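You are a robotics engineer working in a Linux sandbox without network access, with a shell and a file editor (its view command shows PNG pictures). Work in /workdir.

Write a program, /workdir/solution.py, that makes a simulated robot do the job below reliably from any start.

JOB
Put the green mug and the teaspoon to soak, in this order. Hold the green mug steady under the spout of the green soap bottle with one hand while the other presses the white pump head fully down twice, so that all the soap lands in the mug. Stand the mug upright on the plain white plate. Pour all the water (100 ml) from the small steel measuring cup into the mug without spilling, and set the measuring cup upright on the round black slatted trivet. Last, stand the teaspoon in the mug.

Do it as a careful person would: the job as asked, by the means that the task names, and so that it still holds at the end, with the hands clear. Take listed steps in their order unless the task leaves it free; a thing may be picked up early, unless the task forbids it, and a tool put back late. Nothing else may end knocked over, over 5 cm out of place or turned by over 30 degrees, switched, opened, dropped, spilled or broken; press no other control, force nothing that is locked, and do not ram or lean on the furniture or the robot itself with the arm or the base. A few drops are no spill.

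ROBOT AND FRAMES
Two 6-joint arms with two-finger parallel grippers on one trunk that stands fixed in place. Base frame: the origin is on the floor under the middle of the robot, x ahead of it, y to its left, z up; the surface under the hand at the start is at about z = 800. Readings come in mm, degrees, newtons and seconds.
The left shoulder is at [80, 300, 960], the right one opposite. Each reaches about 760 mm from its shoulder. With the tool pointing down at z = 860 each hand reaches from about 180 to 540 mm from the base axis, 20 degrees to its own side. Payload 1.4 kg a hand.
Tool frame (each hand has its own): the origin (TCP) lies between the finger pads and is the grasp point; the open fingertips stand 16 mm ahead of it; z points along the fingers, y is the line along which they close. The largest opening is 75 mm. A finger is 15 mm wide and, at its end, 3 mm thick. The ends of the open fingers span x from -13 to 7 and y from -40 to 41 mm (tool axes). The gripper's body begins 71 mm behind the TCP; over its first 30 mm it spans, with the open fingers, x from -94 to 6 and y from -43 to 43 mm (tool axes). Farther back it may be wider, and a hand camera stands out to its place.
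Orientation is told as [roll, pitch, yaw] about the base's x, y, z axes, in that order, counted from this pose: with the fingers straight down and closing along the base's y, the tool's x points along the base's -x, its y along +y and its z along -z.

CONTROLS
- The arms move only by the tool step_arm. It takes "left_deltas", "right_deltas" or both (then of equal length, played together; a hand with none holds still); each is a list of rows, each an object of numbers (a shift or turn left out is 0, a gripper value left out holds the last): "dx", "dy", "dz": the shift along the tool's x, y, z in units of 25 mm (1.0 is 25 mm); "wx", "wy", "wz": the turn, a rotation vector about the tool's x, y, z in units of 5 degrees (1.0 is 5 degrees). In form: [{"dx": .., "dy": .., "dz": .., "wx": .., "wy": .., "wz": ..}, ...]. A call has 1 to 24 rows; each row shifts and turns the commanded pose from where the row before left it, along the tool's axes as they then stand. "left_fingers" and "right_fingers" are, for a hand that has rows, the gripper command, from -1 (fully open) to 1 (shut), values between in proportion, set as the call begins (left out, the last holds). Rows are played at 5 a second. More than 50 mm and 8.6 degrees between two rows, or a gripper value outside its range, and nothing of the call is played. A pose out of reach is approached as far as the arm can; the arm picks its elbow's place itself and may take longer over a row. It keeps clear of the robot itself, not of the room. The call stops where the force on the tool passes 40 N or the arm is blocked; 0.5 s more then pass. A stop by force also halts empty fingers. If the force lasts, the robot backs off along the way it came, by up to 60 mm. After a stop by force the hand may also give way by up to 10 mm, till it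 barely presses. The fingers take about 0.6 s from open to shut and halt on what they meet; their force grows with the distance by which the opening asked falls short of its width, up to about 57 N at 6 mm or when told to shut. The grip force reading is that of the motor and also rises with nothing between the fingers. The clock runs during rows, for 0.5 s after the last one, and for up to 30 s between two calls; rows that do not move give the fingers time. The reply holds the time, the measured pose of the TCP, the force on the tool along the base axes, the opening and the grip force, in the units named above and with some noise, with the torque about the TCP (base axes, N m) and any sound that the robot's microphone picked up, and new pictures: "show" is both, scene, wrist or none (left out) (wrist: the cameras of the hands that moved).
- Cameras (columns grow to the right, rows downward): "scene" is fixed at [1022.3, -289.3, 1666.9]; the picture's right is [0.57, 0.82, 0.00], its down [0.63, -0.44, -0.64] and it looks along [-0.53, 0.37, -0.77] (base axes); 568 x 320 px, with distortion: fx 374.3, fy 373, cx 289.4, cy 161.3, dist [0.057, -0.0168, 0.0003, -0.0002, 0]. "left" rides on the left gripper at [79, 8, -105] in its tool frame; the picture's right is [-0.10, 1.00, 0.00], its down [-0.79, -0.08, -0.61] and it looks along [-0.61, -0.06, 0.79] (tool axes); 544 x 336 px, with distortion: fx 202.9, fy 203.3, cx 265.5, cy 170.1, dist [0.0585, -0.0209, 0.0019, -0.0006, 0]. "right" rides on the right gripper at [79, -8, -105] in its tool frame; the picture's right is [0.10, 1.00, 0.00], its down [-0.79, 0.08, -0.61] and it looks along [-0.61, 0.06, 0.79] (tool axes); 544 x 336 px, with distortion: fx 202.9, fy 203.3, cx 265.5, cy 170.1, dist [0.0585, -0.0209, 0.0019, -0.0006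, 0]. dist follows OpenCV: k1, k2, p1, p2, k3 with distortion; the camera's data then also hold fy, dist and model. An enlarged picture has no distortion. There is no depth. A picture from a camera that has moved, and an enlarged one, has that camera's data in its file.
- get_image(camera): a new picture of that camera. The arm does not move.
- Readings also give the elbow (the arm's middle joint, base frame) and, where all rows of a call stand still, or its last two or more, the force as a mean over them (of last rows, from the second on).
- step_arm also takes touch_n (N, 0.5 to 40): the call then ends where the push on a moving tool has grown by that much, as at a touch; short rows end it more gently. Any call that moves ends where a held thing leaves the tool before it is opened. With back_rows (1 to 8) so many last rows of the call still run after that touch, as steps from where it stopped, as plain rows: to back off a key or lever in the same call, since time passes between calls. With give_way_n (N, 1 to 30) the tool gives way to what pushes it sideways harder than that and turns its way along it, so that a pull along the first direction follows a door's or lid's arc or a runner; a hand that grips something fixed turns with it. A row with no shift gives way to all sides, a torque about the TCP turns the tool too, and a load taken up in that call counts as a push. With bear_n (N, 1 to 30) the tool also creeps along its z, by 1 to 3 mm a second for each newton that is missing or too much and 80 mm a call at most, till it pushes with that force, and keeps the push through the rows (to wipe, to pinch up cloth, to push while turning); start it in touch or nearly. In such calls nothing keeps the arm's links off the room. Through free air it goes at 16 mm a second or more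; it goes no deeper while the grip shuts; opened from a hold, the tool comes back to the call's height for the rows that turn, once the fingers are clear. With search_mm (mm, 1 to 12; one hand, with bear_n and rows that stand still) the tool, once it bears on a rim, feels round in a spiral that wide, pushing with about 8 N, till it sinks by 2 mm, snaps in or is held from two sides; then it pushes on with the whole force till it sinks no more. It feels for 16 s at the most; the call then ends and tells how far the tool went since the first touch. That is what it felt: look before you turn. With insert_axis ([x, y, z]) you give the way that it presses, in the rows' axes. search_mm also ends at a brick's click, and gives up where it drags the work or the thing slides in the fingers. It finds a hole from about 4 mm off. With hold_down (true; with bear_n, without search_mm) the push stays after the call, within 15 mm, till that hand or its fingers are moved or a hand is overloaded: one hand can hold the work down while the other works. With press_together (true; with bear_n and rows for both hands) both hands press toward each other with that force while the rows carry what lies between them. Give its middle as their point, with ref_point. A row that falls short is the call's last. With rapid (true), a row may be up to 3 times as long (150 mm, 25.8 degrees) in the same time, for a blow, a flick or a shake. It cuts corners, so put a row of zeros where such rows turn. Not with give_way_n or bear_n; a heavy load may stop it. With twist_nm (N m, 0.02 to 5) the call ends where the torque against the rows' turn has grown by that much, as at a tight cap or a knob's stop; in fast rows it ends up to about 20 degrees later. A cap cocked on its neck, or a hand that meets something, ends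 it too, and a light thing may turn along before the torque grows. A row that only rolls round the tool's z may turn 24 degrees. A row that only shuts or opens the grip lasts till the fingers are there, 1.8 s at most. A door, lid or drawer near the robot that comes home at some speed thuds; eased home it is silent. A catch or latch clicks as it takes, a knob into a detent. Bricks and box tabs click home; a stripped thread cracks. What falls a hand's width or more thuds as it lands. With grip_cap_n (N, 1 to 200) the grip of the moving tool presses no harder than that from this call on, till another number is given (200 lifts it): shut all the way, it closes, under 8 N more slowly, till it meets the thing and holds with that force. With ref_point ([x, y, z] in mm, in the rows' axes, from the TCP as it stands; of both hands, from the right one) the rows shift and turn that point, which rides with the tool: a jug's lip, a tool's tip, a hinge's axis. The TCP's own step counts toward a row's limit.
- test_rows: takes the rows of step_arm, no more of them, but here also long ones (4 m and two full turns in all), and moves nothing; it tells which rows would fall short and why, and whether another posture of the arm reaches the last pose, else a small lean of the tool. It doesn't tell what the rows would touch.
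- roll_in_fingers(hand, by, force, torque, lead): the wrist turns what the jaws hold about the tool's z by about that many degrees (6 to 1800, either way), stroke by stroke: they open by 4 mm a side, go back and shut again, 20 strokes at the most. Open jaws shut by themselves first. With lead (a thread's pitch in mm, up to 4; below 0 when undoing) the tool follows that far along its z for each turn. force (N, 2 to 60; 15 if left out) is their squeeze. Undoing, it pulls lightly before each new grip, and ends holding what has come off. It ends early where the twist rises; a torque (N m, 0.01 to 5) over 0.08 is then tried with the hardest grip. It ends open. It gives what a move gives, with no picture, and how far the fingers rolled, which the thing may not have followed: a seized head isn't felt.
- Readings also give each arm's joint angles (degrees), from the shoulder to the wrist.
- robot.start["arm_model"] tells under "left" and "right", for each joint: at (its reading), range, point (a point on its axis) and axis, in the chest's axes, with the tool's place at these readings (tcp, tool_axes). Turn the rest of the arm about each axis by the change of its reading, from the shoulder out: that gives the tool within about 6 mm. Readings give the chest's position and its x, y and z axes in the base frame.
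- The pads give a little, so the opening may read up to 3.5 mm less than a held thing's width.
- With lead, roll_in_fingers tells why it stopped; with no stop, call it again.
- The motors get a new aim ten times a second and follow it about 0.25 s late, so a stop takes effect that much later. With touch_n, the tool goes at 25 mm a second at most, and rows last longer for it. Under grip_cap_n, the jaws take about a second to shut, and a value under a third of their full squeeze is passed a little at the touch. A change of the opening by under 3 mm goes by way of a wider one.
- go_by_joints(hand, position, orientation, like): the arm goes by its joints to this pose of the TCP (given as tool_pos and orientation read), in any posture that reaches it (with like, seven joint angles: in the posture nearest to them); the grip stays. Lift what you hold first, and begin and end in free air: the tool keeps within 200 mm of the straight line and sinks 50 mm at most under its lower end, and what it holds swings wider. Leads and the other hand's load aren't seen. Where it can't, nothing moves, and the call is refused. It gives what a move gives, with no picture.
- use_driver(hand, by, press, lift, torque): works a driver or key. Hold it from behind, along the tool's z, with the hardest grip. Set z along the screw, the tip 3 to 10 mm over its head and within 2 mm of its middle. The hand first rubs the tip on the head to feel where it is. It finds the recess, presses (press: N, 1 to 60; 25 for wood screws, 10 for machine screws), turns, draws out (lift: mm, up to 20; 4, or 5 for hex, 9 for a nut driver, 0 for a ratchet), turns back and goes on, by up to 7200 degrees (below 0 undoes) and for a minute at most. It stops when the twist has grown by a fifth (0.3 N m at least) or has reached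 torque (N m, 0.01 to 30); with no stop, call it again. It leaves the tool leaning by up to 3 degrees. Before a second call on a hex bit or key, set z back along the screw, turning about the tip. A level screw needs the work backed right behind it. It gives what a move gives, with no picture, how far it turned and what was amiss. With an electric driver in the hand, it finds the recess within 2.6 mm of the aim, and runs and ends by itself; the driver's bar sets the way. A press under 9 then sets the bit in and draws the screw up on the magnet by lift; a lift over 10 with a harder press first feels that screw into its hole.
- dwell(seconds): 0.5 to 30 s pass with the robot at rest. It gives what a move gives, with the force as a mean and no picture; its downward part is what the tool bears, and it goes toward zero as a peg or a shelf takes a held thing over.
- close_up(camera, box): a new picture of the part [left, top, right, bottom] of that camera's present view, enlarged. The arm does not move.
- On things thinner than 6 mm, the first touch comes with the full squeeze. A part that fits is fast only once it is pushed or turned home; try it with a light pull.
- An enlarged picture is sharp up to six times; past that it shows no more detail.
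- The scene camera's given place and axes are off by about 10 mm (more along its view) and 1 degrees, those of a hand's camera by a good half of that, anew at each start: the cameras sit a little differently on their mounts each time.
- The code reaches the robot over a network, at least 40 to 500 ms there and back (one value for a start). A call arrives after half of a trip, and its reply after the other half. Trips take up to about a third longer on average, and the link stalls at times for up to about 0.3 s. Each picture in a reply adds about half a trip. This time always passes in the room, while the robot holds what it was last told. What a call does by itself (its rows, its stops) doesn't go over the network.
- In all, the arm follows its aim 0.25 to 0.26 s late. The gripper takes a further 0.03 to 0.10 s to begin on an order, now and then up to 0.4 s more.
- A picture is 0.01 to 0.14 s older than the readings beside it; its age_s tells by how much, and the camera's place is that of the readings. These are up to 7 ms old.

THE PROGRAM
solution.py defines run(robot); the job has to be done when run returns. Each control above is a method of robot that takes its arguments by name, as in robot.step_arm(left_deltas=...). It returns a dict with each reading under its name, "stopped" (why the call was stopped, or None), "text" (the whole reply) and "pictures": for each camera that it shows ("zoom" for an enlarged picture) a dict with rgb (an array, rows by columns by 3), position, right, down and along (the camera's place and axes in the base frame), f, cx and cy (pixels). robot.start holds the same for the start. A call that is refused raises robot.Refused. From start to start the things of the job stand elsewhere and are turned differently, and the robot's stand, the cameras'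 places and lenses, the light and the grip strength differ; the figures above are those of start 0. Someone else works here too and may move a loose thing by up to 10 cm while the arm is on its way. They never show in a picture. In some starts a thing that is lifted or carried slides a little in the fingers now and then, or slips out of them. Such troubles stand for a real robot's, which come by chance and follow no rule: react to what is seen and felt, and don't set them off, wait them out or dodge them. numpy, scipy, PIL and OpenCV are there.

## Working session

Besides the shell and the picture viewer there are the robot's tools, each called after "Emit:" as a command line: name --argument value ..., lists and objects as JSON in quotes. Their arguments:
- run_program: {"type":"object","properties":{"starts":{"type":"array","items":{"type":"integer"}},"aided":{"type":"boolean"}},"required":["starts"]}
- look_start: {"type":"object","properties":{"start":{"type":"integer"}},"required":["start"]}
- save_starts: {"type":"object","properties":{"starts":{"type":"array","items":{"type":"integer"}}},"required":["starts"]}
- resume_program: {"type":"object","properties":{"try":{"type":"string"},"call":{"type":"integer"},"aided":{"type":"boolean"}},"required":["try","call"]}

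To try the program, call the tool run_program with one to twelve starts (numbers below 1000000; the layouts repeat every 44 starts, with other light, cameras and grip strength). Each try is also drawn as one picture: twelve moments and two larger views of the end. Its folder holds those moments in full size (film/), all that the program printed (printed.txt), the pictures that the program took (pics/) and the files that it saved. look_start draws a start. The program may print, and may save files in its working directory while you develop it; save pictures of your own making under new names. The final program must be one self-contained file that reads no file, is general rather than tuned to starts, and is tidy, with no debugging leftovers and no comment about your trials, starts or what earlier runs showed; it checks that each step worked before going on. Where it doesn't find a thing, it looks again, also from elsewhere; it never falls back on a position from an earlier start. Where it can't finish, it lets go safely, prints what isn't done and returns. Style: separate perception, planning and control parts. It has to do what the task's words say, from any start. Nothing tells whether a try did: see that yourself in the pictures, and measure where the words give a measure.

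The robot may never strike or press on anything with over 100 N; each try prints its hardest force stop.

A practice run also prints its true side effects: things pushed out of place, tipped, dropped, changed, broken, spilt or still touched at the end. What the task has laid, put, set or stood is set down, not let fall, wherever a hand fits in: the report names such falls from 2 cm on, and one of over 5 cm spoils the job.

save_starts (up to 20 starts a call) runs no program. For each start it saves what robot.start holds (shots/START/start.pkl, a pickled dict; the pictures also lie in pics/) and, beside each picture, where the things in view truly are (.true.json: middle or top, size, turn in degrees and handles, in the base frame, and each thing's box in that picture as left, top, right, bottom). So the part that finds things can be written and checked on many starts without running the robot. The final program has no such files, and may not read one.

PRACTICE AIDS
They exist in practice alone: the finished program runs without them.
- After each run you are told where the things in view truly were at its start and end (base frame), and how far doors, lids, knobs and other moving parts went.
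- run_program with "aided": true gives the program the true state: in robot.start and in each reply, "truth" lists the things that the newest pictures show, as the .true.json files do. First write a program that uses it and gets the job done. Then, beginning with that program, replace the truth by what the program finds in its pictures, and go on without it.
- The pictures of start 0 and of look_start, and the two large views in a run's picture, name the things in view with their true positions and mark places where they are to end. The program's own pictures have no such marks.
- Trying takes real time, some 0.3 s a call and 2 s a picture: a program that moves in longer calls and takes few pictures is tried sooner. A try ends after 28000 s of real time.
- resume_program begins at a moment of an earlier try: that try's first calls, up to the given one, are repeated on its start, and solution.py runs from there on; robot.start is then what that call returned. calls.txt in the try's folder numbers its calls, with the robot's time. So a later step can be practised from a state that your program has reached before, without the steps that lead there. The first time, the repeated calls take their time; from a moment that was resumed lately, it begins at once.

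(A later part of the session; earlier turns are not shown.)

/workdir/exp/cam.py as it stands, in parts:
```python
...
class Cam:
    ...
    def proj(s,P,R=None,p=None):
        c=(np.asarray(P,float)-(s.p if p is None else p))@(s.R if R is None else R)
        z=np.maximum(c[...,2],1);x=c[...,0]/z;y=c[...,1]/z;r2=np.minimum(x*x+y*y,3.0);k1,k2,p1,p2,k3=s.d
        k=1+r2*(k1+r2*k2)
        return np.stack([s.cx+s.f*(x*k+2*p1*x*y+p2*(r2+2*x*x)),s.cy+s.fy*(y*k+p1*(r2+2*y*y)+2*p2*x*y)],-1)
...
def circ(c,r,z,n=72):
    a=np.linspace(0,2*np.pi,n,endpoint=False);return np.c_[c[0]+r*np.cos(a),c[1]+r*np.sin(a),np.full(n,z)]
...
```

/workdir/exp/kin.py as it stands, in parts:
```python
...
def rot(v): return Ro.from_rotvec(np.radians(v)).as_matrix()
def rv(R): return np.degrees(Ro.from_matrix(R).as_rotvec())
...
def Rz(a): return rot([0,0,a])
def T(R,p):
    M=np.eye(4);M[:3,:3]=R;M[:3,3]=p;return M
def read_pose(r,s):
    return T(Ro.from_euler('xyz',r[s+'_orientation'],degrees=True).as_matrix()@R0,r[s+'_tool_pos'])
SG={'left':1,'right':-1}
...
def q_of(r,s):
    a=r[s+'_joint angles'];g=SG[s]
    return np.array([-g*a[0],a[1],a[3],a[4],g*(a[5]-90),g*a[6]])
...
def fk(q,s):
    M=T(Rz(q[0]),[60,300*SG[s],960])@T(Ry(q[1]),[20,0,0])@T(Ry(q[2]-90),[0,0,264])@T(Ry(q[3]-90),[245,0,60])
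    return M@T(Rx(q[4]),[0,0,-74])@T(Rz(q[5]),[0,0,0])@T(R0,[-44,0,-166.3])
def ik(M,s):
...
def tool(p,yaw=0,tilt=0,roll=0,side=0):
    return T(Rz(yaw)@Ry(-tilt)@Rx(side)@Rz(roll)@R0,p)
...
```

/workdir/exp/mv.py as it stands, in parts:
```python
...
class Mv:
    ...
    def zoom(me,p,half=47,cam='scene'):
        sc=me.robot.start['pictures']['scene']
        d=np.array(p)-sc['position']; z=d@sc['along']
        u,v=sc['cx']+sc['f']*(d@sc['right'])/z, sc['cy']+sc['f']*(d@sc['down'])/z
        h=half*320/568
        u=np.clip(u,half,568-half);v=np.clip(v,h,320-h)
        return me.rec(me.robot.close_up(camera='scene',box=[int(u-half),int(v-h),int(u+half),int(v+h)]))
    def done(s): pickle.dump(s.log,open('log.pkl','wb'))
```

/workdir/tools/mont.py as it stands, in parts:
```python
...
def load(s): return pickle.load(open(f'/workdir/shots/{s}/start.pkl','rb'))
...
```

View /workdir/view/a.png

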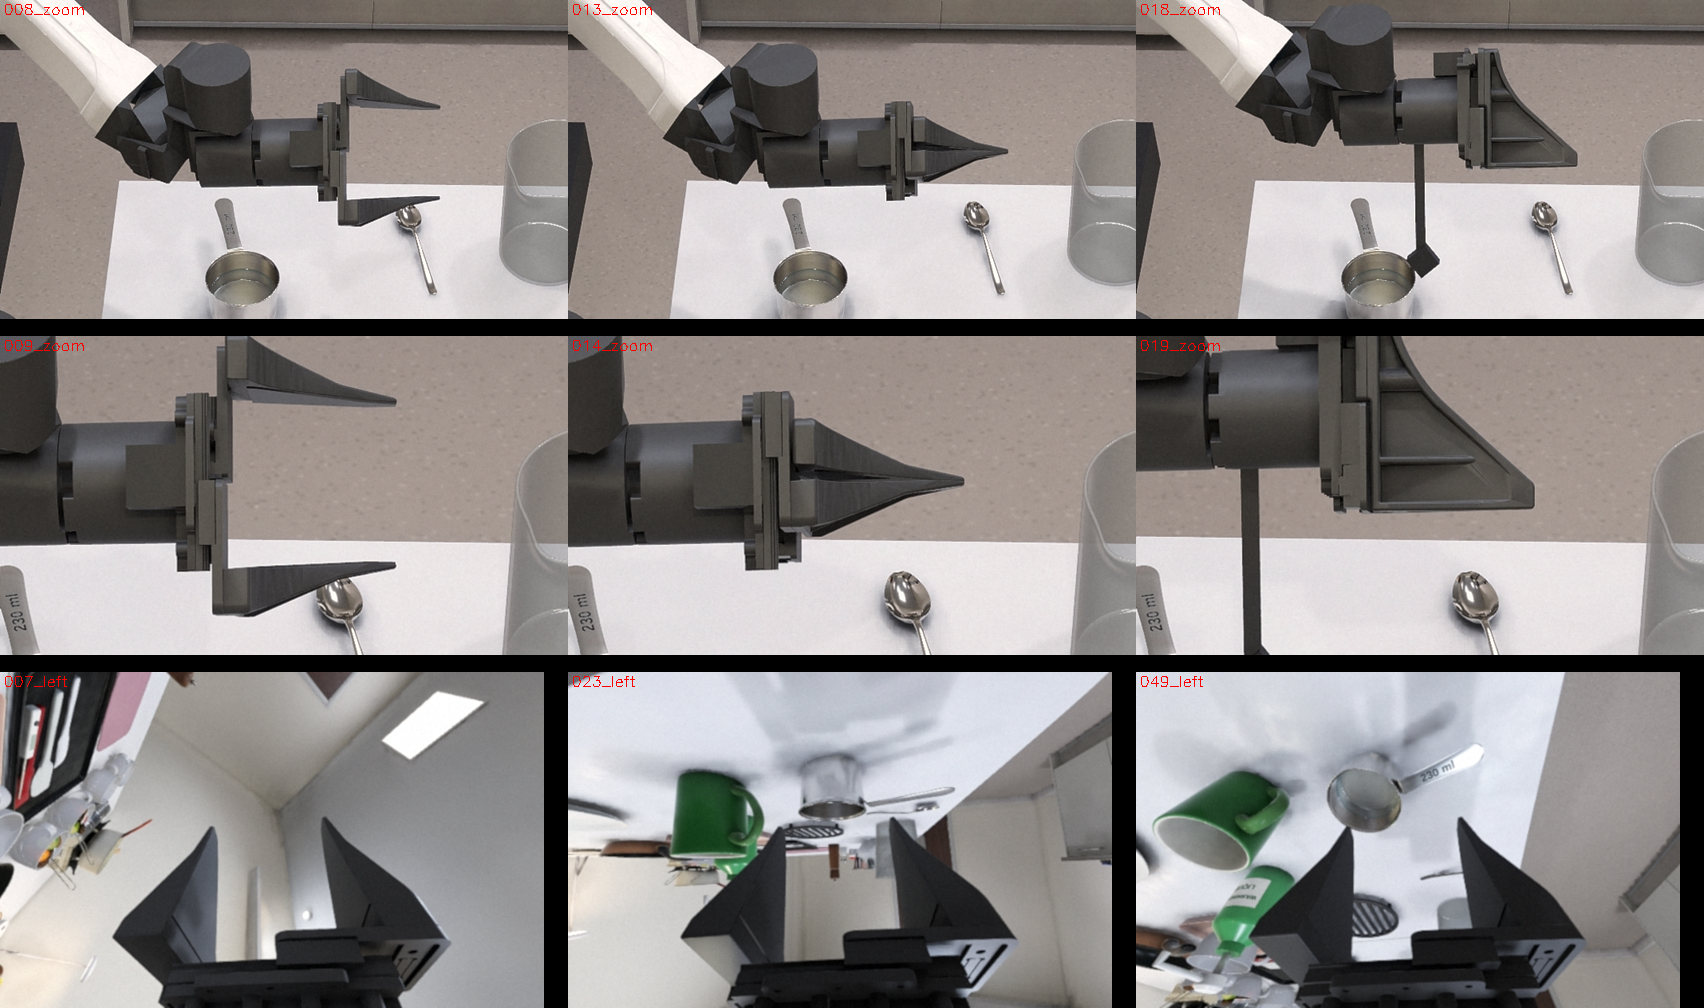

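View /workdir/view/b.png

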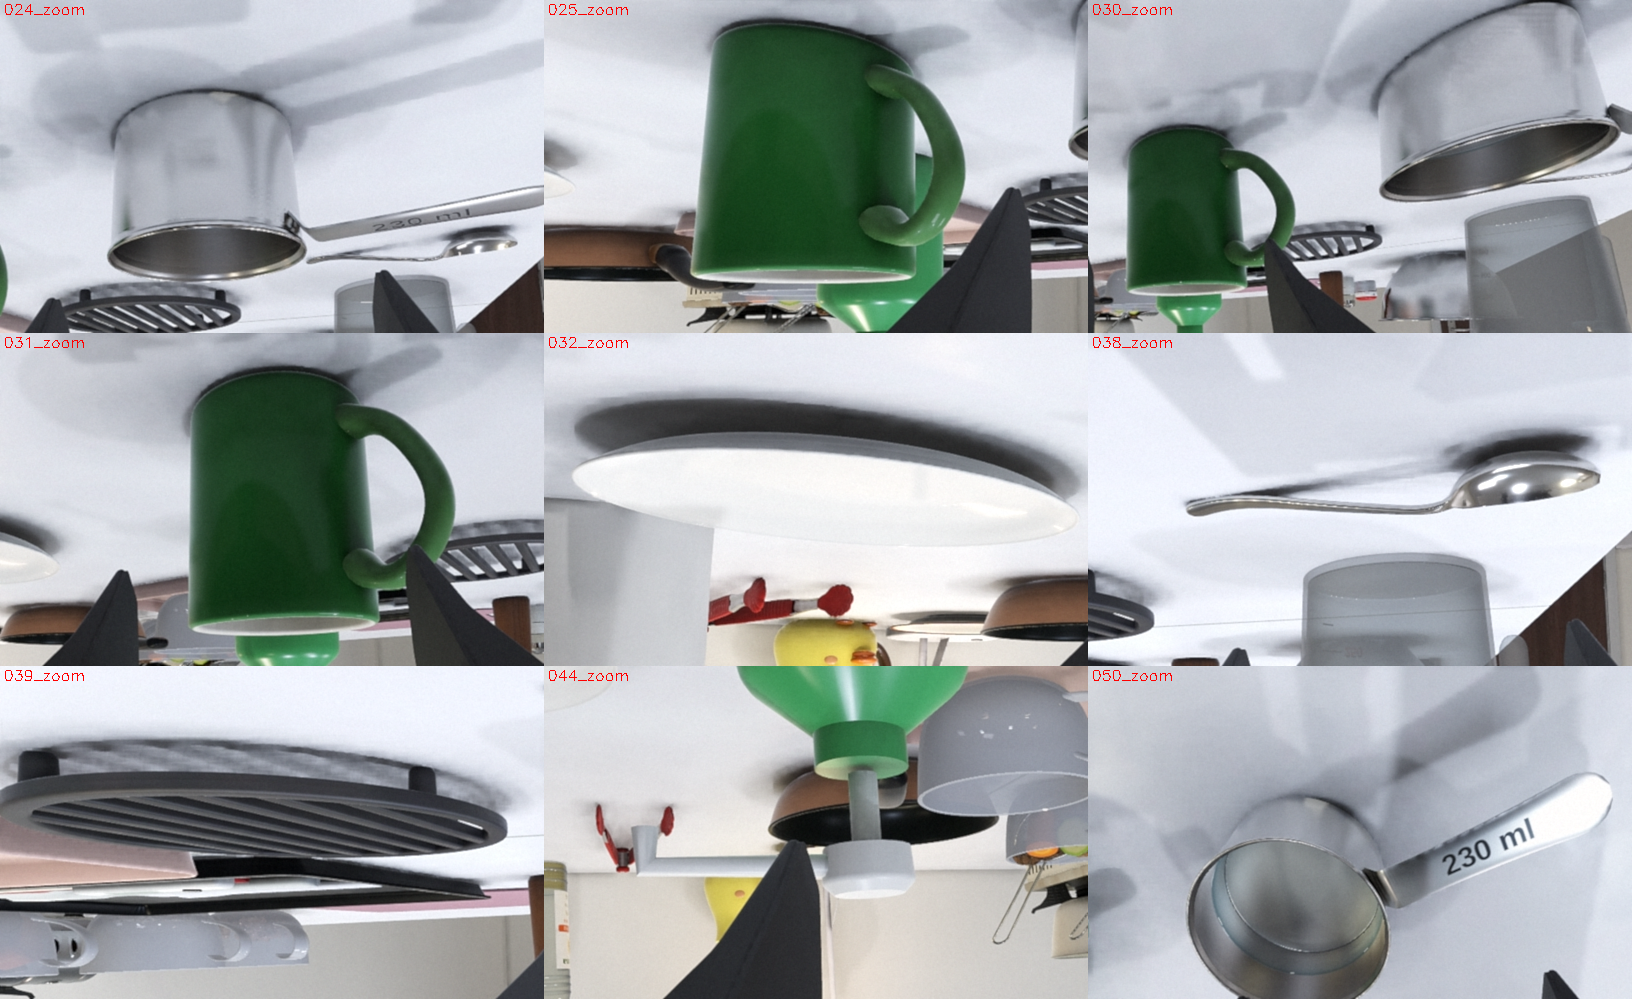

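```bash
cd /workdir; cat > exp/fitcam.py <<'E'
import sys;sys.path.insert(0,'/workdir/exp')
from cam import *
import pickle
from scipy.optimize import least_squares
from scipy.ndimage import map_coordinates
np.set_printoptions(precision=2,suppress=True,linewidth=200)
def feats(rgb):
    f=cv2.GaussianBlur(rgb.astype(np.float32),(0,0),0.6);R,G,B=f[...,0],f[...,1],f[...,2]
    return {'green':np.clip((G-np.maximum(R,B))/60,0,1)*0.5+ np.clip((G-np.maximum(R,B))/(G+15)/0.4,0,1)*0.5,'dark':-f.mean(2)/150,'abs':f.mean(2)/100}
def hull(c,P,n):
    x=(P-c.p)@c.R
    if (x[:,2]<20).any(): return None
    u=(x[:,:2]/x[:,2:]).astype(np.float32);i=cv2.convexHull(u,returnPoints=False)[:,0];i=np.r_[i,i[0]]
    s=np.r_[0,np.cumsum(np.linalg.norm(np.diff(u[i],axis=0),axis=1))];t=(np.arange(n)+.5)/n*s[-1]
    k=np.searchsorted(s,t)-1;a=((t-s[k])/(s[k+1]-s[k]))[:,None];D=P[i[k+1]]-P[i[k]]
    X=P[i[k]]+a*D;D/=np.linalg.norm(D,axis=1)[:,None]
    return X,D
def models(truth,table):
    t={x['name']:x for x in truth}
    def ax(n,off):
        a=np.radians(t[n]['yaw']);return np.array(t[n]['centre'][:2])-off*np.array([np.cos(a),np.sin(a)])
    rev=lambda c,pr: np.vstack([circ(c,r,z) for r,z in pr])
    return [('green',rev(ax('mug',19),[(39,895),(39,805),(36,802)]),60),
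      ('green',rev(ax('soap bottle',0),[(40,804),(37,801),(40,895),(15,932)]),60),
      ('dark',rev(ax('trivet',0),[(89,818),(90,811)]),60),
      ('abs',rev(ax('side plate',0),[(99.5,819)]),60),
      ('abs',rev(ax('measuring cup',43.5),[(39,851)]),40)]
def grip_mask(L,side):
    ims=[r['pictures'][side]['rgb'].mean(2) for r in L[1:] if side in r.get('pictures',{})]
    m=(np.percentile(ims,85,axis=0)<110).astype(np.uint8)
    return cv2.dilate(m,np.ones((9,9)))>0
def contours(c,M,table):
    C=[]
    for kind,P,n in M:
        h=hull(c,P,n)
        if h is not None: C.append((kind,)+h)
    for a,b in table:
        t=np.linspace(0,1,60)[:,None];X=a+(b-a)*t;D=np.tile((b-a)/np.linalg.norm(b-a),(60,1))
        C.append(('abs',X,D))
    return C
def normals(c,X,D):
    u=c.proj(X);t=c.proj(X+D)-u;t/=np.linalg.norm(t,axis=1)[:,None]+1e-9
    return u,np.c_[t[:,1],-t[:,0]]
def valid(c,X,u,mask):
    H,W=mask.shape;ok=(u[:,0]>4)&(u[:,0]<W-5)&(u[:,1]>4)&(u[:,1]<H-5)&((X-c.p)@c.R[:,2]>20)
    ok[ok]&=~mask[u[ok,1].astype(int),u[ok,0].astype(int)];return ok
def samp(F,u): return cv2.remap(F,u[...,0].astype(np.float32),u[...,1].astype(np.float32),cv2.INTER_LINEAR,borderMode=cv2.BORDER_REPLICATE)
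def fit(c,M,table,mask,coarse=True):
    F=feats(c.rgb);R0_=c.R.copy();best=(-1,None);C=contours(c,M,table)
    if coarse:
      for a in np.arange(-9,9.1,0.75):
        for b in np.arange(-9,9.1,0.75):
            c.R=R0_@rot([a,b,0]);sc=0
            for kind,X,D in C:
                u,n=normals(c,X,D);ok=valid(c,X,u,mask)
                if not ok.any(): continue
                v=samp(F[kind],u[ok,None]+n[ok,None]*np.array([-3,3])[None,:,None]);d=v[:,0]-v[:,1]
                sc+=np.clip(abs(d) if kind=='abs' else d,-.3,0.3 if kind=='abs' else .6).sum()
            if sc>best[0]: best=(sc,c.R)
      c.R=best[1]
    for rad in (7,5,4,3,2,2):
        XX=[];UU=[];NN=[]
        for kind,X,D in contours(c,M,table):
            u,n=normals(c,X,D);ok=valid(c,X,u,mask);X,u,n=X[ok],u[ok],n[ok]
            if not len(X): continue
            s=np.arange(-rad-1,rad+1.01,0.25);v=samp(F[kind],u[:,None]+n[:,None]*s[None,:,None])
            d=v[:,:-8]-v[:,8:];d=abs(d) if kind=='abs' else d
            k=d.argmax(1);g=(d.max(1)>0.1)&(k>0)&(k<d.shape[1]-1)
            XX.append(X[g]);NN.append(n[g]);UU.append((u+n*s[4:-4][k][:,None])[g])
        X,U,N=map(np.vstack,(XX,UU,NN))
        res=lambda x: ((c.proj(X,c.R@rot(x[:3]),c.p+x[3:])-U)*N).sum(1)
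        o=least_squares(res,np.zeros(6),loss='cauchy',f_scale=max(.5,rad/4));c.R=c.R@rot(o.x[:3]);c.p=c.p+o.x[3:]
    r=res(np.zeros(6));cov=np.linalg.inv(o.jac.T@o.jac+1e-9*np.eye(6))*.25
    return X,U,N,r,cov
if __name__=='__main__':
    L=pickle.load(open(sys.argv[1]+'/log.pkl','rb'));truth=L[0]['truth']
    b=[x for x in truth if x['name']=='soap bottle'][0]['centre']
    M=models(truth,None);mask=grip_mask(L,'left');out=[];ims=[]
    for i,r in enumerate(L):
        if i==0 or 'left' not in r.get('pictures',{}): continue
        c=Cam(r['pictures']['left']);Rr,pr=c.R.copy(),c.p.copy()
        X,U,N,res,cov=fit(c,M,[],mask)
        q=q_of(r,'left');Tm=read_pose(r,'left')
        Y=Rz(-q[0]);dR=c.R@Rr.T
        tcp=c.p+dR@(Tm[:3,3]-pr)
        print(i,np.round(q).astype(int),'rot',Y@rv(dR),'cam',Y@(c.p-pr),'tcp',Y@(tcp-Tm[:3,3]),(abs(res)<1).sum(),'sd',np.sqrt(np.diag(cov))[3:].max().round(1))
        out.append(dict(i=i,q=ik(Tm,'left'),Tm=Tm,Rr=Rr,pr=pr,R=c.R,p=c.p,X=X,U=U,N=N,res=res,cov=cov,pic={k:v for k,v in r['pictures']['left'].items()},cmd=r['cmd']))
        im=c.rgb[...,::-1].copy()
        for u,e in zip(c.proj(X),res): cv2.circle(im,(int(u[0]+.5),int(u[1]+.5)),1,(0,0,255) if abs(e)<1 else (255,0,0),-1)
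        ims.append(im)
    pickle.dump(out,open(sys.argv[1]+'/fit.pkl','wb'))
    ims=ims[::4]
    cv2.imwrite('/workdir/view/a.png',np.vstack([np.hstack(ims[i:i+3]) for i in range(0,len(ims),3)]))
E
export OMP_NUM_THREADS=1; (python3 exp/fitcam.py runs/007_start3 > /tmp/o3.txt &) ; time python3 exp/fitcam.py runs/007_start21
```

```text
5 [ -7   9  59  80  -9 -23] rot [-1.54 -4.55  0.54] cam [-7.29 -5.72  6.14] tcp [-3.6  -5.73 16.5 ] 114 sd 2.9
6 [-19  24  68  55 -17   3] rot [-0.6  -1.97 -1.87] cam [ 3.81  3.73 20.61] tcp [ 3.83 -0.57 25.14] 84 sd 2.0
7 [-10   5  75  80 -10 -24] rot [-1.6  -4.87  1.25] cam [-11.65  -9.94  -0.19] tcp [-5.16 -9.46  9.98] 148 sd 1.3
8 [ -9  -5  78  79 -12 -10] rot [-1.36 -4.88  1.  ] cam [-12.92 -11.06   2.44] tcp [ -8.42 -10.09  13.29] 136 sd 1.4
9 [ -2  -2  92  72 -39  16] rot [-0.72 -4.3   0.99] cam [-16.47  -6.88   5.88] tcp [-11.35  -5.76  14.41] 114 sd 1.3
10 [ -5 -12  98  78 -13  11] rot [-1.16 -4.81  1.86] cam [-13.32 -12.1    2.44] tcp [ -6.68 -10.07  11.8 ] 147 sd 1.2
11 [-15  -5 100  63 -11  41] rot [ 0.27 -3.35  0.87] cam [ -8.6  -15.37  18.62] tcp [ -4.55 -13.45  24.77] 86 sd 2.2
12 [-22  -6  89  80  -1  22] rot [-1.07 -4.75  1.97] cam [ -8.08 -21.78   2.12] tcp [ -2.69 -19.5   10.54] 144 sd 1.1
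13 [-33 -11 101  55 -13  42] rot [-0.23 -0.85 -0.42] cam [ 14.   -10.48  30.82] tcp [ 14.95 -11.56  32.49] 71 sd 2.0
14 [-30 -15 109  43   1  23] rot [-1.58 -2.77 -3.8 ] cam [-19.31  14.11  27.49] tcp [-16.98   5.09  33.1 ] 68 sd 2.9
15 [-26  -7  95  53  -4   6] rot [-0.82 -2.21 -0.98] cam [10.17 -5.87 23.94] tcp [11.1  -8.46 28.99] 91 sd 2.4
16 [-20  -5 104  42   3 -17] rot [ 0.69 -1.58 -0.89] cam [-3.33 -9.34 42.37] tcp [ -2.83 -10.86  45.46] 97 sd 2.5
17 [-19 -17 118  29 -12 -46] rot [-1.21 -4.31  0.42] cam [-14.66 -11.23  10.36] tcp [-12.98 -10.8   19.72] 113 sd 2.1
18 [-38 -13 100  53  10 -42] rot [-1.6  -5.23  0.71] cam [-11.62 -19.96  -0.88] tcp [ -7.03 -19.77  10.92] 122 sd 2.6
19 [-49  -7 104  72  28 -32] rot [-1.6  -5.3   1.54] cam [ -8.51 -20.69  -9.02] tcp [  0.28 -20.99  -0.91] 124 sd 1.3
20 [-58  -2 100  55  29 -55] rot [-1.31 -5.38  1.35] cam [ -9.82 -24.4   -7.54] tcp [ -1.18 -24.2    1.69] 99 sd 2.4
21 [-54   1  93  56  34 -40] rot [-1.77 -5.33  0.27] cam [ -9.25 -21.91  -4.39] tcp [ -2.95 -23.47   5.75] 88 sd 2.3
22 [-45 -13 111  40  13 -83] rot [-1.7  -2.35  0.69] cam [ -0.12 -18.6   17.17] tcp [  3.95 -20.04  22.33] 107 sd 2.5
23 [-56 -15 122  24  35 -57] rot [-1.38 -4.86 -0.23] cam [ -8.84 -19.2    0.74] tcp [ -4.73 -20.86  11.06] 75 sd 2.5
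24 [-28 -17  95  81  -1 -64] rot [-1.76 -4.86  1.02] cam [-11.69 -12.89   0.58] tcp [ -3.38 -14.18   8.72] 138 sd 1.4
25 [-42  14  70  83   9 -73] rot [-1.4  -5.22  2.13] cam [-17.74 -17.37  -1.21] tcp [ -5.79 -18.21   4.58] 100 sd 1.6
26 [-36  34  57  70  32 -83] rot [-0.72 -5.47  0.65] cam [-17.2  -16.76  -5.7 ] tcp [ -5.58 -17.71  -0.75] 97 sd 2.2
27 [  -4   32   43   85  -27 -106] rot [-1.85 -4.19  1.06] cam [-11.66   1.41   6.94] tcp [-4.86 -0.71 10.44] 142 sd 1.4
28 [-28  32  46  72   9 -12] rot [-1.81 -4.12 -0.54] cam [-6.69 -3.89  4.  ] tcp [-3.13 -6.62 13.  ] 88 sd 2.2
29 [-42   7  74  74  26  36] rot [-1.96 -2.61 -1.76] cam [-5.14 -5.48 26.16] tcp [-0.98 -9.74 27.85] 87 sd 2.2
30 [-38  -7  73  83   8  17] rot [-1.34 -2.58  0.02] cam [ 11.62 -13.93  21.58] tcp [ 13.67 -14.96  26.26] 119 sd 2.0
31 [-21   9  83  46   0  76] rot [ 1.53 -1.31 -2.68] cam [  5.16 -12.11  25.42] tcp [  9.9  -14.79  29.42] 78 sd 1.8
32 [-33  12  77  63  16 101] rot [ 0.82 -0.3  -2.06] cam [  9.23 -16.01  29.51] tcp [ 13.36 -16.17  31.17] 82 sd 1.7
33 [-30  23  66  66   7  92] rot [-0.41 -2.48 -0.73] cam [ -1.21 -11.55  18.86] tcp [  3.49 -12.73  20.2 ] 99 sd 1.3
34 [-27  28  60  60  12 106] rot [ 0.55 -2.53 -1.66] cam [  1.14 -13.12  11.56] tcp [  7.44 -13.46  14.16] 66 sd 0.9
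35 [-28  25  56  75  -9  88] rot [-0.76 -4.22  1.19] cam [ -6.02 -13.12   5.78] tcp [  0.05 -13.22   9.33] 99 sd 1.4
36 [-17  49  26  85 -17  53] rot [ 0.44 -8.29 -1.23] cam [ 3.24 -8.76 35.81] tcp [ 15.96 -10.18  49.98] 82 sd 1.9
37 [-29  -9  91  60   9  91] rot [-0.69  1.52 -1.32] cam [-2.59 -6.57 -3.12] tcp [-2.25 -8.78 -5.83] 83 sd 1.8
38 [-20  -5 105  35   5  75] rot [-0.88 -1.9  -2.77] cam [10.53  8.43 27.87] tcp [15.98  3.29 29.67] 54 sd 2.6
39 [-13  -1 111  39 -35 102] rot [-1.06 -3.99  0.53] cam [-16.79  -5.29  11.4 ] tcp [-8.91 -6.8  15.81] 87 sd 1.4
40 [ -1 -19 112  43 -27   8] rot [ 1.11 -1.87 -3.83] cam [13.13 16.05 42.85] tcp [10.31  8.22 45.86] 76 sd 5.0
real	0m15.127s
user	0m14.399s
sys	0m0.448s
```

```bash
cd /workdir; cat > exp/fitmodel.py <<'E'
import sys;sys.path.insert(0,'/workdir/exp')
from fitcam import *
def grav(q,s):
    # gravity torques (Nm) per joint from rough masses
    def pts(q):
        A=T(Rz(q[0]),[60,300*SG[s],960])@T(Ry(q[1]),[20,0,0]);B=A@T(Ry(q[2]-90),[0,0,264]);C=B@T(Ry(q[3]-90),[245,0,60]);D=C@T(Rx(q[4]),[0,0,-74])@T(Rz(q[5]),[0,0,0])
        return np.array([(A@[0,0,132,1])[2],(B@[122,0,50,1])[2],(C@[30,0,-55,1])[2],(D@[0,0,-10,1])[2],(D@[-5,0,-75,1])[2]])@[1.47,0.98,0.47,0.4,0.6]*9.81e-3
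    return np.array([(pts(q+np.eye(6)[j]*.01)-pts(q))/np.radians(.01) for j in range(6)])*-1
def campose(x,o,mode):
    q=o['q']+x[:6]
    if 'g' in mode: q=q+x[12:18]*o['g']
    if 'b' in mode: q=q+x[18:24]*np.tanh(o['g']/0.1)
    M=fk(q,'left');Tc=np.linalg.inv(o['Tm'])@T(o['Rr'],o['pr'])
    B=T(rot(x[24:27]),x[27:30]) if 'B' in mode else np.eye(4)
    S=T(np.eye(3),[60,300,960]);M=S@B@np.linalg.inv(S)@M
    return M@Tc@T(rot(x[6:9]),x[9:12])
def solve(O,mode):
    pr=np.r_[[5]*6,[.7]*3,[6]*3,[1,1,1,3,3,3],[1]*6,[2]*3,[10]*3]
    def res(x,prior=True):
        r=[]
        for o in O:
            C=campose(x,o,mode);d=np.r_[rv(o['R'].T@C[:3,:3]),C[:3,3]-o['p']]
            r.append(o['W']@d)
        return np.r_[np.concatenate(r),x/pr] if prior else np.array(r)
    s=least_squares(res,np.zeros(30),loss='cauchy',f_scale=2)
    return s.x,res(s.x,False)
run=sys.argv[1]
O=pickle.load(open(run+'/fit.pkl','rb'));L=pickle.load(open(run+'/log.pkl','rb'));M=models(L[0]['truth'],None);mask=grip_mask(L,'left')
def prep(o):
    o['g']=grav(o['q'],'left');o['n']=(abs(o['res'])<1).sum();o['frac']=o['n']/len(o['res'])
    o['W']=np.linalg.cholesky(np.linalg.inv(o['cov']+np.diag([.1]*3+[1]*3)**2)).T
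for o in O: prep(o)
G=sorted(O,key=lambda o:-o['n'])[:12]
for it in range(2):
    x,r=solve(G,'g')
    for o in O:
        c=Cam(o['pic']);C=campose(x,o,'g');c.R=C[:3,:3];c.p=C[:3,3]
        X,U,N,res,cov=fit(c,M,[],mask,coarse=False);o.update(R=c.R,p=c.p,X=X,U=U,N=N,res=res,cov=cov);prep(o)
    G=[o for o in O if o['n']>70]
pickle.dump(O,open(run+'/fit2.pkl','wb'))
for mode in ('','g','b','gb','B','gbB'):
    x,r=solve(G,mode);print(mode,'rms',np.sqrt((r**2).mean()).round(2),'med',np.median(abs(r)).round(2),'off',x[:6],'mount',x[6:12],'g',x[12:18],'b',x[18:24],'B',x[24:])
x,r=solve(G,'')
for o in O:
    C=campose(x,o,'');Y=Rz(-o['q'][0]);dR=o['R']@C[:3,:3].T;t=o['Tm'][:3,3]
    print(o['i'],o['q'].round().astype(int),o['n'],'%.2f'%o['frac'],'rot',(Y@rv(dR)).round(1),'tcp',(Y@(o['p']+dR@(t-C[:3,3])-t)).round(1))
E
export OMP_NUM_THREADS=1; (python3 exp/fitmodel.py runs/007_start3 > /tmp/o3.txt &) ; time python3 exp/fitmodel.py runs/007_start21; sleep 5; head -6 /tmp/o3.txt
```

```text
 rms 4.39 med 2.13 off [-0.93 -3.8   4.79 -5.85 -0.68  2.52] mount [-0.16  0.18  0.35 -5.28  6.7  -9.22] g [0. 0. 0. 0. 0. 0.] b [0. 0. 0. 0. 0. 0.] B [0. 0. 0. 0. 0. 0.]
g rms 3.96 med 1.82 off [-0.71 -5.25  3.4  -4.35 -0.71  2.26] mount [-0.16  0.01  0.1  -4.04  2.13 -6.97] g [-0.    0.18  0.19 -0.88  1.99  7.27] b [0. 0. 0. 0. 0. 0.] B [0. 0. 0. 0. 0. 0.]
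b rms 4.37 med 1.99 off [-0.8  -3.91  4.25 -5.08 -0.79  2.41] mount [-0.18  0.16  0.3  -5.11  3.92 -7.53] g [ 0.  0. -0.  0.  0. -0.] b [-0.   -0.14  0.14 -0.17  0.25  0.94] B [0. 0. 0. 0. 0. 0.]
gb rms 3.98 med 1.85 off [-0.69 -5.13  3.03 -4.03 -0.72  2.23] mount [-0.2  -0.01  0.09 -4.04  1.5  -6.53] g [-0.    0.19  0.22 -0.9   0.74  0.85] b [ 0.   -0.16  0.11 -0.15  0.22  1.19] B [0. 0. 0. 0. 0. 0.]
B rms 2.67 med 1.18 off [ 0.66  0.34  0.45 -5.45 -2.07  1.5 ] mount [-0.21  0.02  0.03 -1.7  -1.57 -1.76] g [-0.  0. -0. -0. -0. -0.] b [-0.  0.  0. -0. -0. -0.] B [  0.95  -0.45   0.11 -24.91   1.33   6.11]
gbB rms 2.65 med 1.1 off [ 0.63 -0.02 -0.32 -4.94 -2.01  1.5 ] mount [-0.2  -0.02 -0.04 -1.25 -1.36 -2.2 ] g [-0.    0.06  0.17 -0.18 -0.43  0.79] b [ 0.   -0.   -0.01 -0.16  0.16  1.1 ] B [  0.86  -0.7    0.1  -23.03   0.36   4.45]
5 [ -7   9  59  80  -9 -23] 113 0.78 rot [ 0.1  0.1 -0.1] tcp [ 0.9  6.1 -0.4]
6 [-19  24  68  55 -17   3] 85 0.79 rot [ 1.2  2.4 -2.6] tcp [10.4 11.4  4. ]
7 [-10   5  75  80 -10 -24] 144 0.77 rot [-0.2 -0.1  0.2] tcp [-1.3  1.4 -1.6]
8 [ -9  -5  78  79 -12 -10] 139 0.79 rot [ 0.2 -0.3  0.1] tcp [-3.4  0.2  2.2]
9 [ -2  -2  91  72 -39  16] 118 0.80 rot [ 0.3 -0.9  0.3] tcp [-5.2 -2.5  2.7]
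10 [ -5 -12  98  78 -13  11] 148 0.80 rot [-0.1 -0.4  0.7] tcp [-6.3 -0.8  4.3]
11 [-15  -5 100  63 -11  41] 109 0.81 rot [ 0.6 -0.1  0.3] tcp [-4.3 -2.9  2. ]
12 [-22  -6  89  80  -1  22] 137 0.82 rot [-0.1  0.1  0.8] tcp [-4.6 -6.9  1.2]
13 [-33 -11 101  55 -13  42] 115 0.82 rot [0.8 0.1 0.5] tcp [  3.5 -11.6  -0.7]
14 [-30 -15 109  43   1  23] 98 0.84 rot [ 0. -0.  0.] tcp [ 3.  -2.6  0. ]
15 [-26  -7  95  53  -4   6] 87 0.78 rot [ 0.9  2.4 -1.6] tcp [17.3  5.7 14.6]
16 [-20  -5 104  42   3 -17] 102 0.78 rot [ 2.7  3.5 -1.3] tcp [ 5.   3.9 34.3]
17 [-19 -17 118  29 -12 -46] 112 0.82 rot [1.1 0.3 0.4] tcp [ 1.9 -1.1 11.7]
18 [-38 -13 100  53  10 -42] 129 0.87 rot [0.4 0.6 0.4] tcp [ 2.2 -6.1  6.4]
19 [-49  -7 104  72  27 -32] 121 0.77 rot [-0.6  1.   0.7] tcp [ 3.  -5.6 -0.2]
20 [-58  -1 100  55  29 -55] 99 0.76 rot [0.1 1.1 0.9] tcp [ 7.  -8.3 -1.9]
21 [-54   1  93  56  33 -40] 87 0.79 rot [-0.3  1.2 -0. ] tcp [ 3.7 -6.1  1.8]
22 [-45 -13 111  40  13 -83] 106 0.83 rot [0.5 3.5 0.6] tcp [17.6 -9.6 16.1]
23 [-56 -15 122  24  35 -57] 78 0.80 rot [0.4 1.6 0.2] tcp [ 7.4 -4.7  9.5]
24 [-28 -17  95  81  -1 -64] 139 0.77 rot [-0.1  0.3  0.1] tcp [ 1.8 -6.2  4.2]
25 [-42  14  70  83   9 -73] 96 0.79 rot [-0.1  0.4  1.1] tcp [-1.  -6.9 -6.5]
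26 [-36  34  57  70  32 -83] 93 0.82 rot [-0.8  2.  -1.1] tcp [ 1.   9.7 -6. ]
27 [  -4   32   43   85  -27 -106] 141 0.75 rot [-0.1 -0.2  0.4] tcp [ 0.1  1.7 -9.6]
28 [-28  32  46  72   9 -12] 91 0.80 rot [-0.4  0.3 -0.4] tcp [ -5.2   7.7 -12. ]
29 [-42   7  74  74  26  36] 102 0.83 rot [0.1 0.7 0.1] tcp [-0.  -4.7 -8. ]
30 [-38  -7  73  83   8  17] 143 0.80 rot [0.2 0.6 0.4] tcp [  0.9 -11.4  -0.1]
31 [-21   9  83  46   0  76] 91 0.83 rot [ 1.1 -0.2 -0.1] tcp [ 0.6 -2.3 -9. ]
32 [-33  11  77  63  16 101] 115 0.89 rot [ 0.3  0.  -0. ] tcp [ -0.2  -1.7 -12.8]
33 [-30  23  66  66   7  92] 132 0.86 rot [ 0.8  0.1 -0.1] tcp [ -2.8  -3.9 -16.6]
34 [-27  28  60  60  12 106] 122 0.92 rot [ 0.7 -0.2 -0.3] tcp [ -4.1  -0.8 -18.2]
35 [-29  25  56  75  -9  88] 99 0.76 rot [ 0.7 -0.1  0.3] tcp [ -2.1  -5.  -16.1]
36 [-17  49  26  85 -17  53] 29 0.83 rot [3.3 8.2 0.6] tcp [ 38.7  -6.1 -20.4]
37 [-29  -9  91  60   9  91] 34 0.79 rot [ 6.7  1.5 -0.4] tcp [ -8.5 -21.1 -14.7]
38 [-20  -5 105  35   5  75] 82 0.98 rot [ 0.9 -0.4 -0.2] tcp [ 1.5 -0.5 -5.6]
39 [-13  -1 111  39 -35 102] 89 0.77 rot [ 0.4 -0.8  0.4] tcp [-0.6 -7.2 -0.5]
40 [ -1 -19 112  43 -27   9] 81 0.82 rot [-0.1 -0.7 -0.5] tcp [-2.2  9.2  5.7]
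 rms 1.85 med 1.12 off [ 0.09  1.   -0.73  1.94  0.64 -1.02] mount [-0.04  0.48  0.24  5.38 -4.04  4.67] g [0. 0. 0. 0. 0. 0.] b [0. 0. 0. 0. 0. 0.] B [0. 0. 0. 0. 0. 0.]
g rms 1.78 med 1.08 off [ 0.12  0.91 -2.07  2.01  0.58 -1.04] mount [-0.01  0.48  0.23  5.55 -5.23  6.05] g [-0.    0.    0.19  0.39  0.65  0.77] b [0. 0. 0. 0. 0. 0.] B [0. 0. 0. 0. 0. 0.]
b rms 1.84 med 1.06 off [ 0.11  0.96 -0.82  1.97  0.6  -1.02] mount [-0.02  0.49  0.24  5.37 -4.48  4.95] g [-0. -0. -0.  0.  0.  0.] b [-0.    0.04 -0.03  0.08  0.11  0.37] B [0. 0. 0. 0. 0. 0.]
gb rms 1.78 med 1.03 off [ 0.12  0.88 -2.01  1.94  0.58 -1.04] mount [-0.01  0.48  0.23  5.54 -5.24  6.02] g [ 0.    0.    0.19  0.38 -0.03  0.1 ] b [ 0.    0.03 -0.08  0.08  0.15  0.14] B [0. 0. 0. 0. 0. 0.]
B rms 1.58 med 0.96 off [ 0.05  0.11 -0.26  2.45 -0.04 -0.64] mount [-0.03  0.56  0.2   6.27 -1.84  1.42] g [-0. -0. -0.  0.  0. -0.] b [ 0.  0. -0. -0.  0. -0.] B [ 0.72 -0.41  0.01  8.04 -0.23 -4.54]
gbB rms 1.41 med 0.77 off [-0.06  0.12  0.03  2.04  0.02 -0.49] mount [ 0.05  0.48  0.15  6.47 -4.18  4.32] g [-0.    0.06  0.06  0.4   1.02  0.5 ] b [-0.    0.    0.    0.09  0.26  0.6 ] B [ 0.31 -1.35 -0.01  9.38 -0.33 -1.57]
real	0m34.351s
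user	0m33.852s
sys	0m0.376s
```

```bash
cd /workdir; cat > exp/fitmodel2.py <<'E'
import sys;sys.path.insert(0,'/workdir/exp')
from fitcam import *
src=open('/workdir/exp/fitmodel.py').read()
exec(src[src.index('def grav'):src.index('def campose')])
names=dict(off=(6,5),mr=(3,.7),mt=(3,6),g=(6,2),b=(6,1),Br=(3,2),Bt=(3,30),Tt=(3,30),Tr=(3,5),d=(6,1),sc=(6,0.03),Yt=(3,30),sin=(6,2),cos=(6,2))
def unpack(x,mode):
    o={k:np.zeros(n) for k,(n,_) in names.items()};i=0
    for k in mode: o[k]=x[i:i+names[k][0]];i+=names[k][0]
    return o
def campose(P,o):
    q=o['q']+P['off']+P['g']*o['g']+P['b']*np.tanh(o['g']/0.03)+P['d']*o['dir']+P['sc']*(o['q']-[-20,10,90,60,0,0])+P['sin']*np.sin(np.radians(o['q']))+P['cos']*np.cos(np.radians(o['q']))
    M=fk(q,'left')@T(rot(P['Tr']),P['Tt']);Tc=np.linalg.inv(o['Tm'])@T(o['Rr'],o['pr'])
    S=T(np.eye(3),[60,300,960]);M=S@T(rot(P['Br']),P['Bt']+Rz(q[0])@P['Yt'])@np.linalg.inv(S)@M
    return M@Tc@T(rot(P['mr']),P['mt'])
def solve(O,mode):
    pr=np.concatenate([[names[k][1]]*names[k][0] for k in mode])
    def res(x,prior=True):
        r=[];P=unpack(x,mode)
        for o in O:
            C=campose(P,o);d=np.r_[rv(o['R'].T@C[:3,:3]),C[:3,3]-o['p']]
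            r.append(o['W']@d)
        return np.r_[np.concatenate(r),x/pr] if prior else np.array(r)
    s=least_squares(res,np.zeros(len(pr)),loss='soft_l1',f_scale=1.5,x_scale=pr)
    return unpack(s.x,mode),res(s.x,False),s.cost
run=sys.argv[1]
O=pickle.load(open(run+'/fit2.pkl','rb'));L=pickle.load(open(run+'/log.pkl','rb'));M=models(L[0]['truth'],None);mask=grip_mask(L,'left')
def prep(o):
    o['g']=grav(o['q'],'left');o['n']=(abs(o['res'])<1).sum();o['frac']=o['n']/len(o['res'])
    o['dir']=np.tanh((o['q']-ik(read_pose(L[o['i']-1],'left'),'left'))/1.)
    o['W']=np.linalg.cholesky(np.linalg.inv(o['cov']+np.diag([.1]*3+[1]*3)**2)).T
for o in O: prep(o)
G=sorted(O,key=lambda o:-o['n'])[:20];base=['off','mr','mt']
for it in range(2):
    P,r,_=solve(G,base+['Bt','Br'])
    for o in O:
        c=Cam(o['pic']);C=campose(P,o);c.R=C[:3,:3];c.p=C[:3,3]
        X,U,N,res,cov=fit(c,M,[],mask,coarse=False);o.update(R=c.R,p=c.p,X=X,U=U,N=N,res=res,cov=cov);prep(o)
    G=[o for o in O if o['n']>70]
pickle.dump(O,open(run+'/fit3.pkl','wb'))
for ex in ([],['Bt'],['Tt'],['Yt'],['Bt','Br'],['Bt','Tr'],['Bt','Tt'],['Bt','g'],['Bt','b'],['Bt','d'],['Bt','sc'],['Bt','sin','cos']):
    P,r,c=solve(G,base+ex);print(ex,'cost %.0f'%c,'med',np.median(abs(r)).round(2),*[f'{k}{P[k]}' for k in ['off','mt']+ex])
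P,r,c=solve(G,base+['Bt','b'])
E=[]
for o in G:
    C=campose(P,o);Y=Rz(-o['q'][0]);dR=o['R']@C[:3,:3].T;t=o['Tm'][:3,3]
    E.append(np.r_[Y@rv(dR),Y@(o['p']+dR@(t-C[:3,3])-t)])
print(len(G),'resid',1.48*np.median(abs(np.array(E)),0),abs(np.array(E)).max(0))
E
export OMP_NUM_THREADS=1; (python3 exp/fitmodel2.py runs/007_start3 > /tmp/o3.txt &) ; time python3 exp/fitmodel2.py runs/007_start21; sleep 8; cat /tmp/o3.txt
```

```text
[] cost 610 med 2.15 off[-0.88 -3.44  5.07 -6.44 -0.69  2.53] mt[ -4.79   7.74 -10.48]
['Bt'] cost 282 med 1.37 off[ 0.76  0.29  0.72 -5.75 -1.34  0.98] mt[-2.5  -0.56 -1.69] Bt[-26.97  -1.75   5.42]
['Tt'] cost 608 med 2.13 off[-0.88 -3.42  5.09 -6.47 -0.69  2.4 ] mt[ 0.05  1.11 -1.39] Tt[  0.79  -5.12 -11.41]
['Yt'] cost 343 med 1.43 off[ 0.65  1.29 -2.17 -3.95 -1.33  1.15] mt[ -1.15   8.68 -11.2 ] Yt[-18.73 -12.75 -13.  ]
['Bt', 'Br'] cost 249 med 1.27 off[ 0.59  0.51  0.24 -5.45 -1.99  1.52] mt[-1.72 -0.64 -2.14] Bt[-25.38   1.77   4.64] Br[ 0.86 -0.42  0.09]
['Bt', 'Tr'] cost 282 med 1.37 off[ 0.76  0.29  0.72 -5.75 -1.34  1.05] mt[-2.04 -0.3  -1.7 ] Bt[-26.97  -1.74   5.43] Tr[-0.22 -0.13  0.08]
['Bt', 'Tt'] cost 282 med 1.37 off[ 0.76  0.28  0.72 -5.75 -1.34  0.91] mt[ 0.1  -0.23 -0.35] Bt[-26.94  -1.75   5.38] Tt[ 1.34 -2.65 -0.89]
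['Bt', 'g'] cost 273 med 1.34 off[ 0.72 -0.05 -0.43 -5.43 -1.29  0.99] mt[-2.35 -0.49 -1.75] Bt[-26.14  -2.13   4.21] g[ 0.    0.04  0.19 -0.1   0.02  6.5 ]
['Bt', 'b'] cost 271 med 1.33 off[ 0.77  0.3   0.76 -5.65 -1.34  0.95] mt[-2.53 -0.74 -2.08] Bt[-26.85  -1.94   5.51] b[-0.    0.01  0.03 -0.18  0.    0.43]
['Bt', 'd'] cost 244 med 1.19 off[ 0.81  0.57  0.51 -5.82 -1.31  0.94] mt[-2.43 -0.98 -1.41] Bt[-28.55  -1.23   5.98] d[-0.18 -0.01 -0.03 -0.07 -0.06 -0.2 ]
['Bt', 'sc'] cost 262 med 1.28 off[ 0.73  0.7  -0.06 -5.31 -1.32  0.96] mt[-2.33 -0.87 -1.74] Bt[-28.01  -1.67   3.83] sc[-0.01  0.01  0.01 -0.   -0.   -0.  ]
['Bt', 'sin', 'cos'] cost 261 med 1.25 off[ 1.6   0.13 -0.02 -5.95 -2.    0.93] mt[-2.29 -0.6  -1.89] Bt[-27.65  -1.68   3.13] sin[ 0.06  0.52 -0.13  0.66 -0.16 -0.21] cos[-0.99  0.5  -0.37  0.46  0.78  0.09]
34 resid [0.27 0.32 0.38 2.28 2.69 4.86] [ 1.23  2.85  2.44 15.8   8.29 15.97]
[] cost 220 med 1.25 off[ 0.15  1.01 -0.81  2.01  0.55 -1.03] mt[ 5.52 -4.28  4.78]
['Bt'] cost 197 med 1.08 off[ 0.15 -0.08 -0.    2.32  0.55 -1.11] mt[ 5.73 -1.69  1.62] Bt[ 6.72 -3.4  -4.42]
['Tt'] cost 219 med 1.24 off[ 0.15  1.   -0.82  2.02  0.56 -0.88] mt[ 0.14 -0.15  0.23] Tt[-0.08  5.76  6.21]
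['Yt'] cost 214 med 1.14 off[ 0.23  0.3   0.35  1.6   0.53 -1.14] mt[ 5.73 -4.73  5.06] Yt[ 2.98 -0.83  2.56]
['Bt', 'Br'] cost 168 med 0.95 off[ 0.04  0.2  -0.39  2.6  -0.06 -0.62] mt[ 6.29 -1.91  1.34] Bt[ 8.42 -0.08 -5.17] Br[ 0.68 -0.49  0.01]
['Bt', 'Tr'] cost 197 med 1.08 off[ 0.15 -0.08 -0.    2.32  0.55 -1.9 ] mt[ 5.88 -1.38  1.68] Bt[ 6.71 -3.39 -4.42] Tr[-0.38 -0.16 -0.83]
['Bt', 'Tt'] cost 197 med 1.07 off[ 0.15 -0.08  0.    2.32  0.55 -0.95] mt[ 0.16 -0.19  0.04] Bt[ 6.66 -3.38 -4.33] Tt[-0.37  5.92  2.24]
['Bt', 'g'] cost 186 med 0.95 off[ 0.11 -0.49 -0.82  2.37  0.59 -1.09] mt[ 5.91 -2.45  2.77] Bt[ 7.04 -3.5  -4.14] g[0.   0.04 0.14 0.22 0.7  0.39]
['Bt', 'b'] cost 194 med 1.02 off[ 0.14 -0.1   0.05  2.21  0.55 -1.11] mt[ 5.7  -2.11  1.99] Bt[ 6.67 -3.33 -3.7 ] b[ 0.   -0.    0.    0.08  0.07  0.1 ]
['Bt', 'd'] cost 160 med 1.04 off[ 0.14  0.17 -0.17  2.26  0.57 -1.1 ] mt[ 5.55 -2.94  2.87] Bt[ 5.1  -2.35 -2.51] d[-0.15 -0.03 -0.03 -0.08 -0.13 -0.18]
['Bt', 'sc'] cost 184 med 0.93 off[ 0.14 -0.34 -0.16  2.75  0.59 -1.09] mt[ 5.9  -2.37  2.56] Bt[ 7.75 -3.93 -5.13] sc[ 0.    0.01 -0.   -0.01 -0.   -0.  ]
['Bt', 'sin', 'cos'] cost 183 med 0.92 off[ 0.69 -0.48  0.32  3.35  0.46 -1.12] mt[ 5.92 -2.4   2.7 ] Bt[ 7.68 -3.9  -4.69] sin[ 0.41  0.29 -0.39 -0.79 -0.27 -0.08] cos[-0.45  0.06 -0.   -0.08  0.12  0.03]
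34 resid [0.31 0.32 0.23 1.27 2.02 2.1 ] [1.04 1.18 0.6  3.1  5.   5.06]
real	0m30.536s
user	0m29.959s
sys	0m0.396s
```

```bash
cd /workdir
cat > solution.py <<'E'
import sys; sys.path.insert(0,'/workdir/exp')
from mv import *
OFF=np.array([0.76,0.29,0.72,-5.75,-1.34,0.98]);B=np.array([-27,-1.75,5.4])
def run(robot):
    m=Mv(robot);s='left'
    def tocmd(M):
        M=M.copy();M[:3,3]-=B;return fk(ik(M,s)-OFF,s)
    def true(r):
        M=fk(ik(read_pose(r,s),s)+OFF,s);M[:3,3]+=B;return M
    def go(M,fix=0,**kw):
        C=tocmd(M);r=m.go(s,C,**kw);kw.pop('show',0)
        for k in range(fix):
            e=ik(C,s)-ik(read_pose(r,s),s)
            if np.linalg.norm(true(r)[:3,3]-M[:3,3])<1.2: break
            r=m.go(s,fk(ik(m.cmd[s],s)+e*0.9,s))
        return r
    def th(r,n):
        return [t for t in r['truth'] if t['name']==n]
    for k in SG:
        M=m.cmd[k].copy();M[2,3]=980;m.go(k,M,lin=True)
    m.go('right',tool([330,-300,1100],0,40))
    go(tool([450,100,1100],-30,45),left_fingers=0.85)
    o=open('res.txt','w')
    for tilt in (35,80):
        def tip(z):
            M=tool([580,-50,z],-34,tilt);M[:3,3]-=M[:3,:3]@([5,0,15] if tilt<60 else [6,0,13]);return M
        go(tip(1020));r=go(tip(982),fix=3,lin=True);m.zoom([570,-50,970],47)
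        base=m.cmd[s].copy()
        for d in range(6,110,6):
            C=base.copy();C[2,3]-=d
            r=m.go(s,C,lin=True,show='scene');M=true(r)
            print(tilt,d,'tip',M[:3,:3]@[5,0,15]+M[:3,3],'dq',ik(read_pose(r,s),s)-ik(C,s),'F',r['left_contact_force'],r['left_torque'],[t['now'] for t in th(r,'soap pump')],[(t['centre'],t['tilt']) for t in th(r,'soap bottle')],r['stopped'],file=o,flush=True)
            if r['stopped'] or r['left_contact_force'][2]>33: break
        m.zoom([570,-50,970],47)
        print(r['text'][:300],file=o)
        r=m.go(s,base,lin=True);print('back',true(r)[:3,3]-tip(982)[:3,3],file=o)
        go(tip(1020),lin=True)
    m.done()
E
```

```text
(no output)
```

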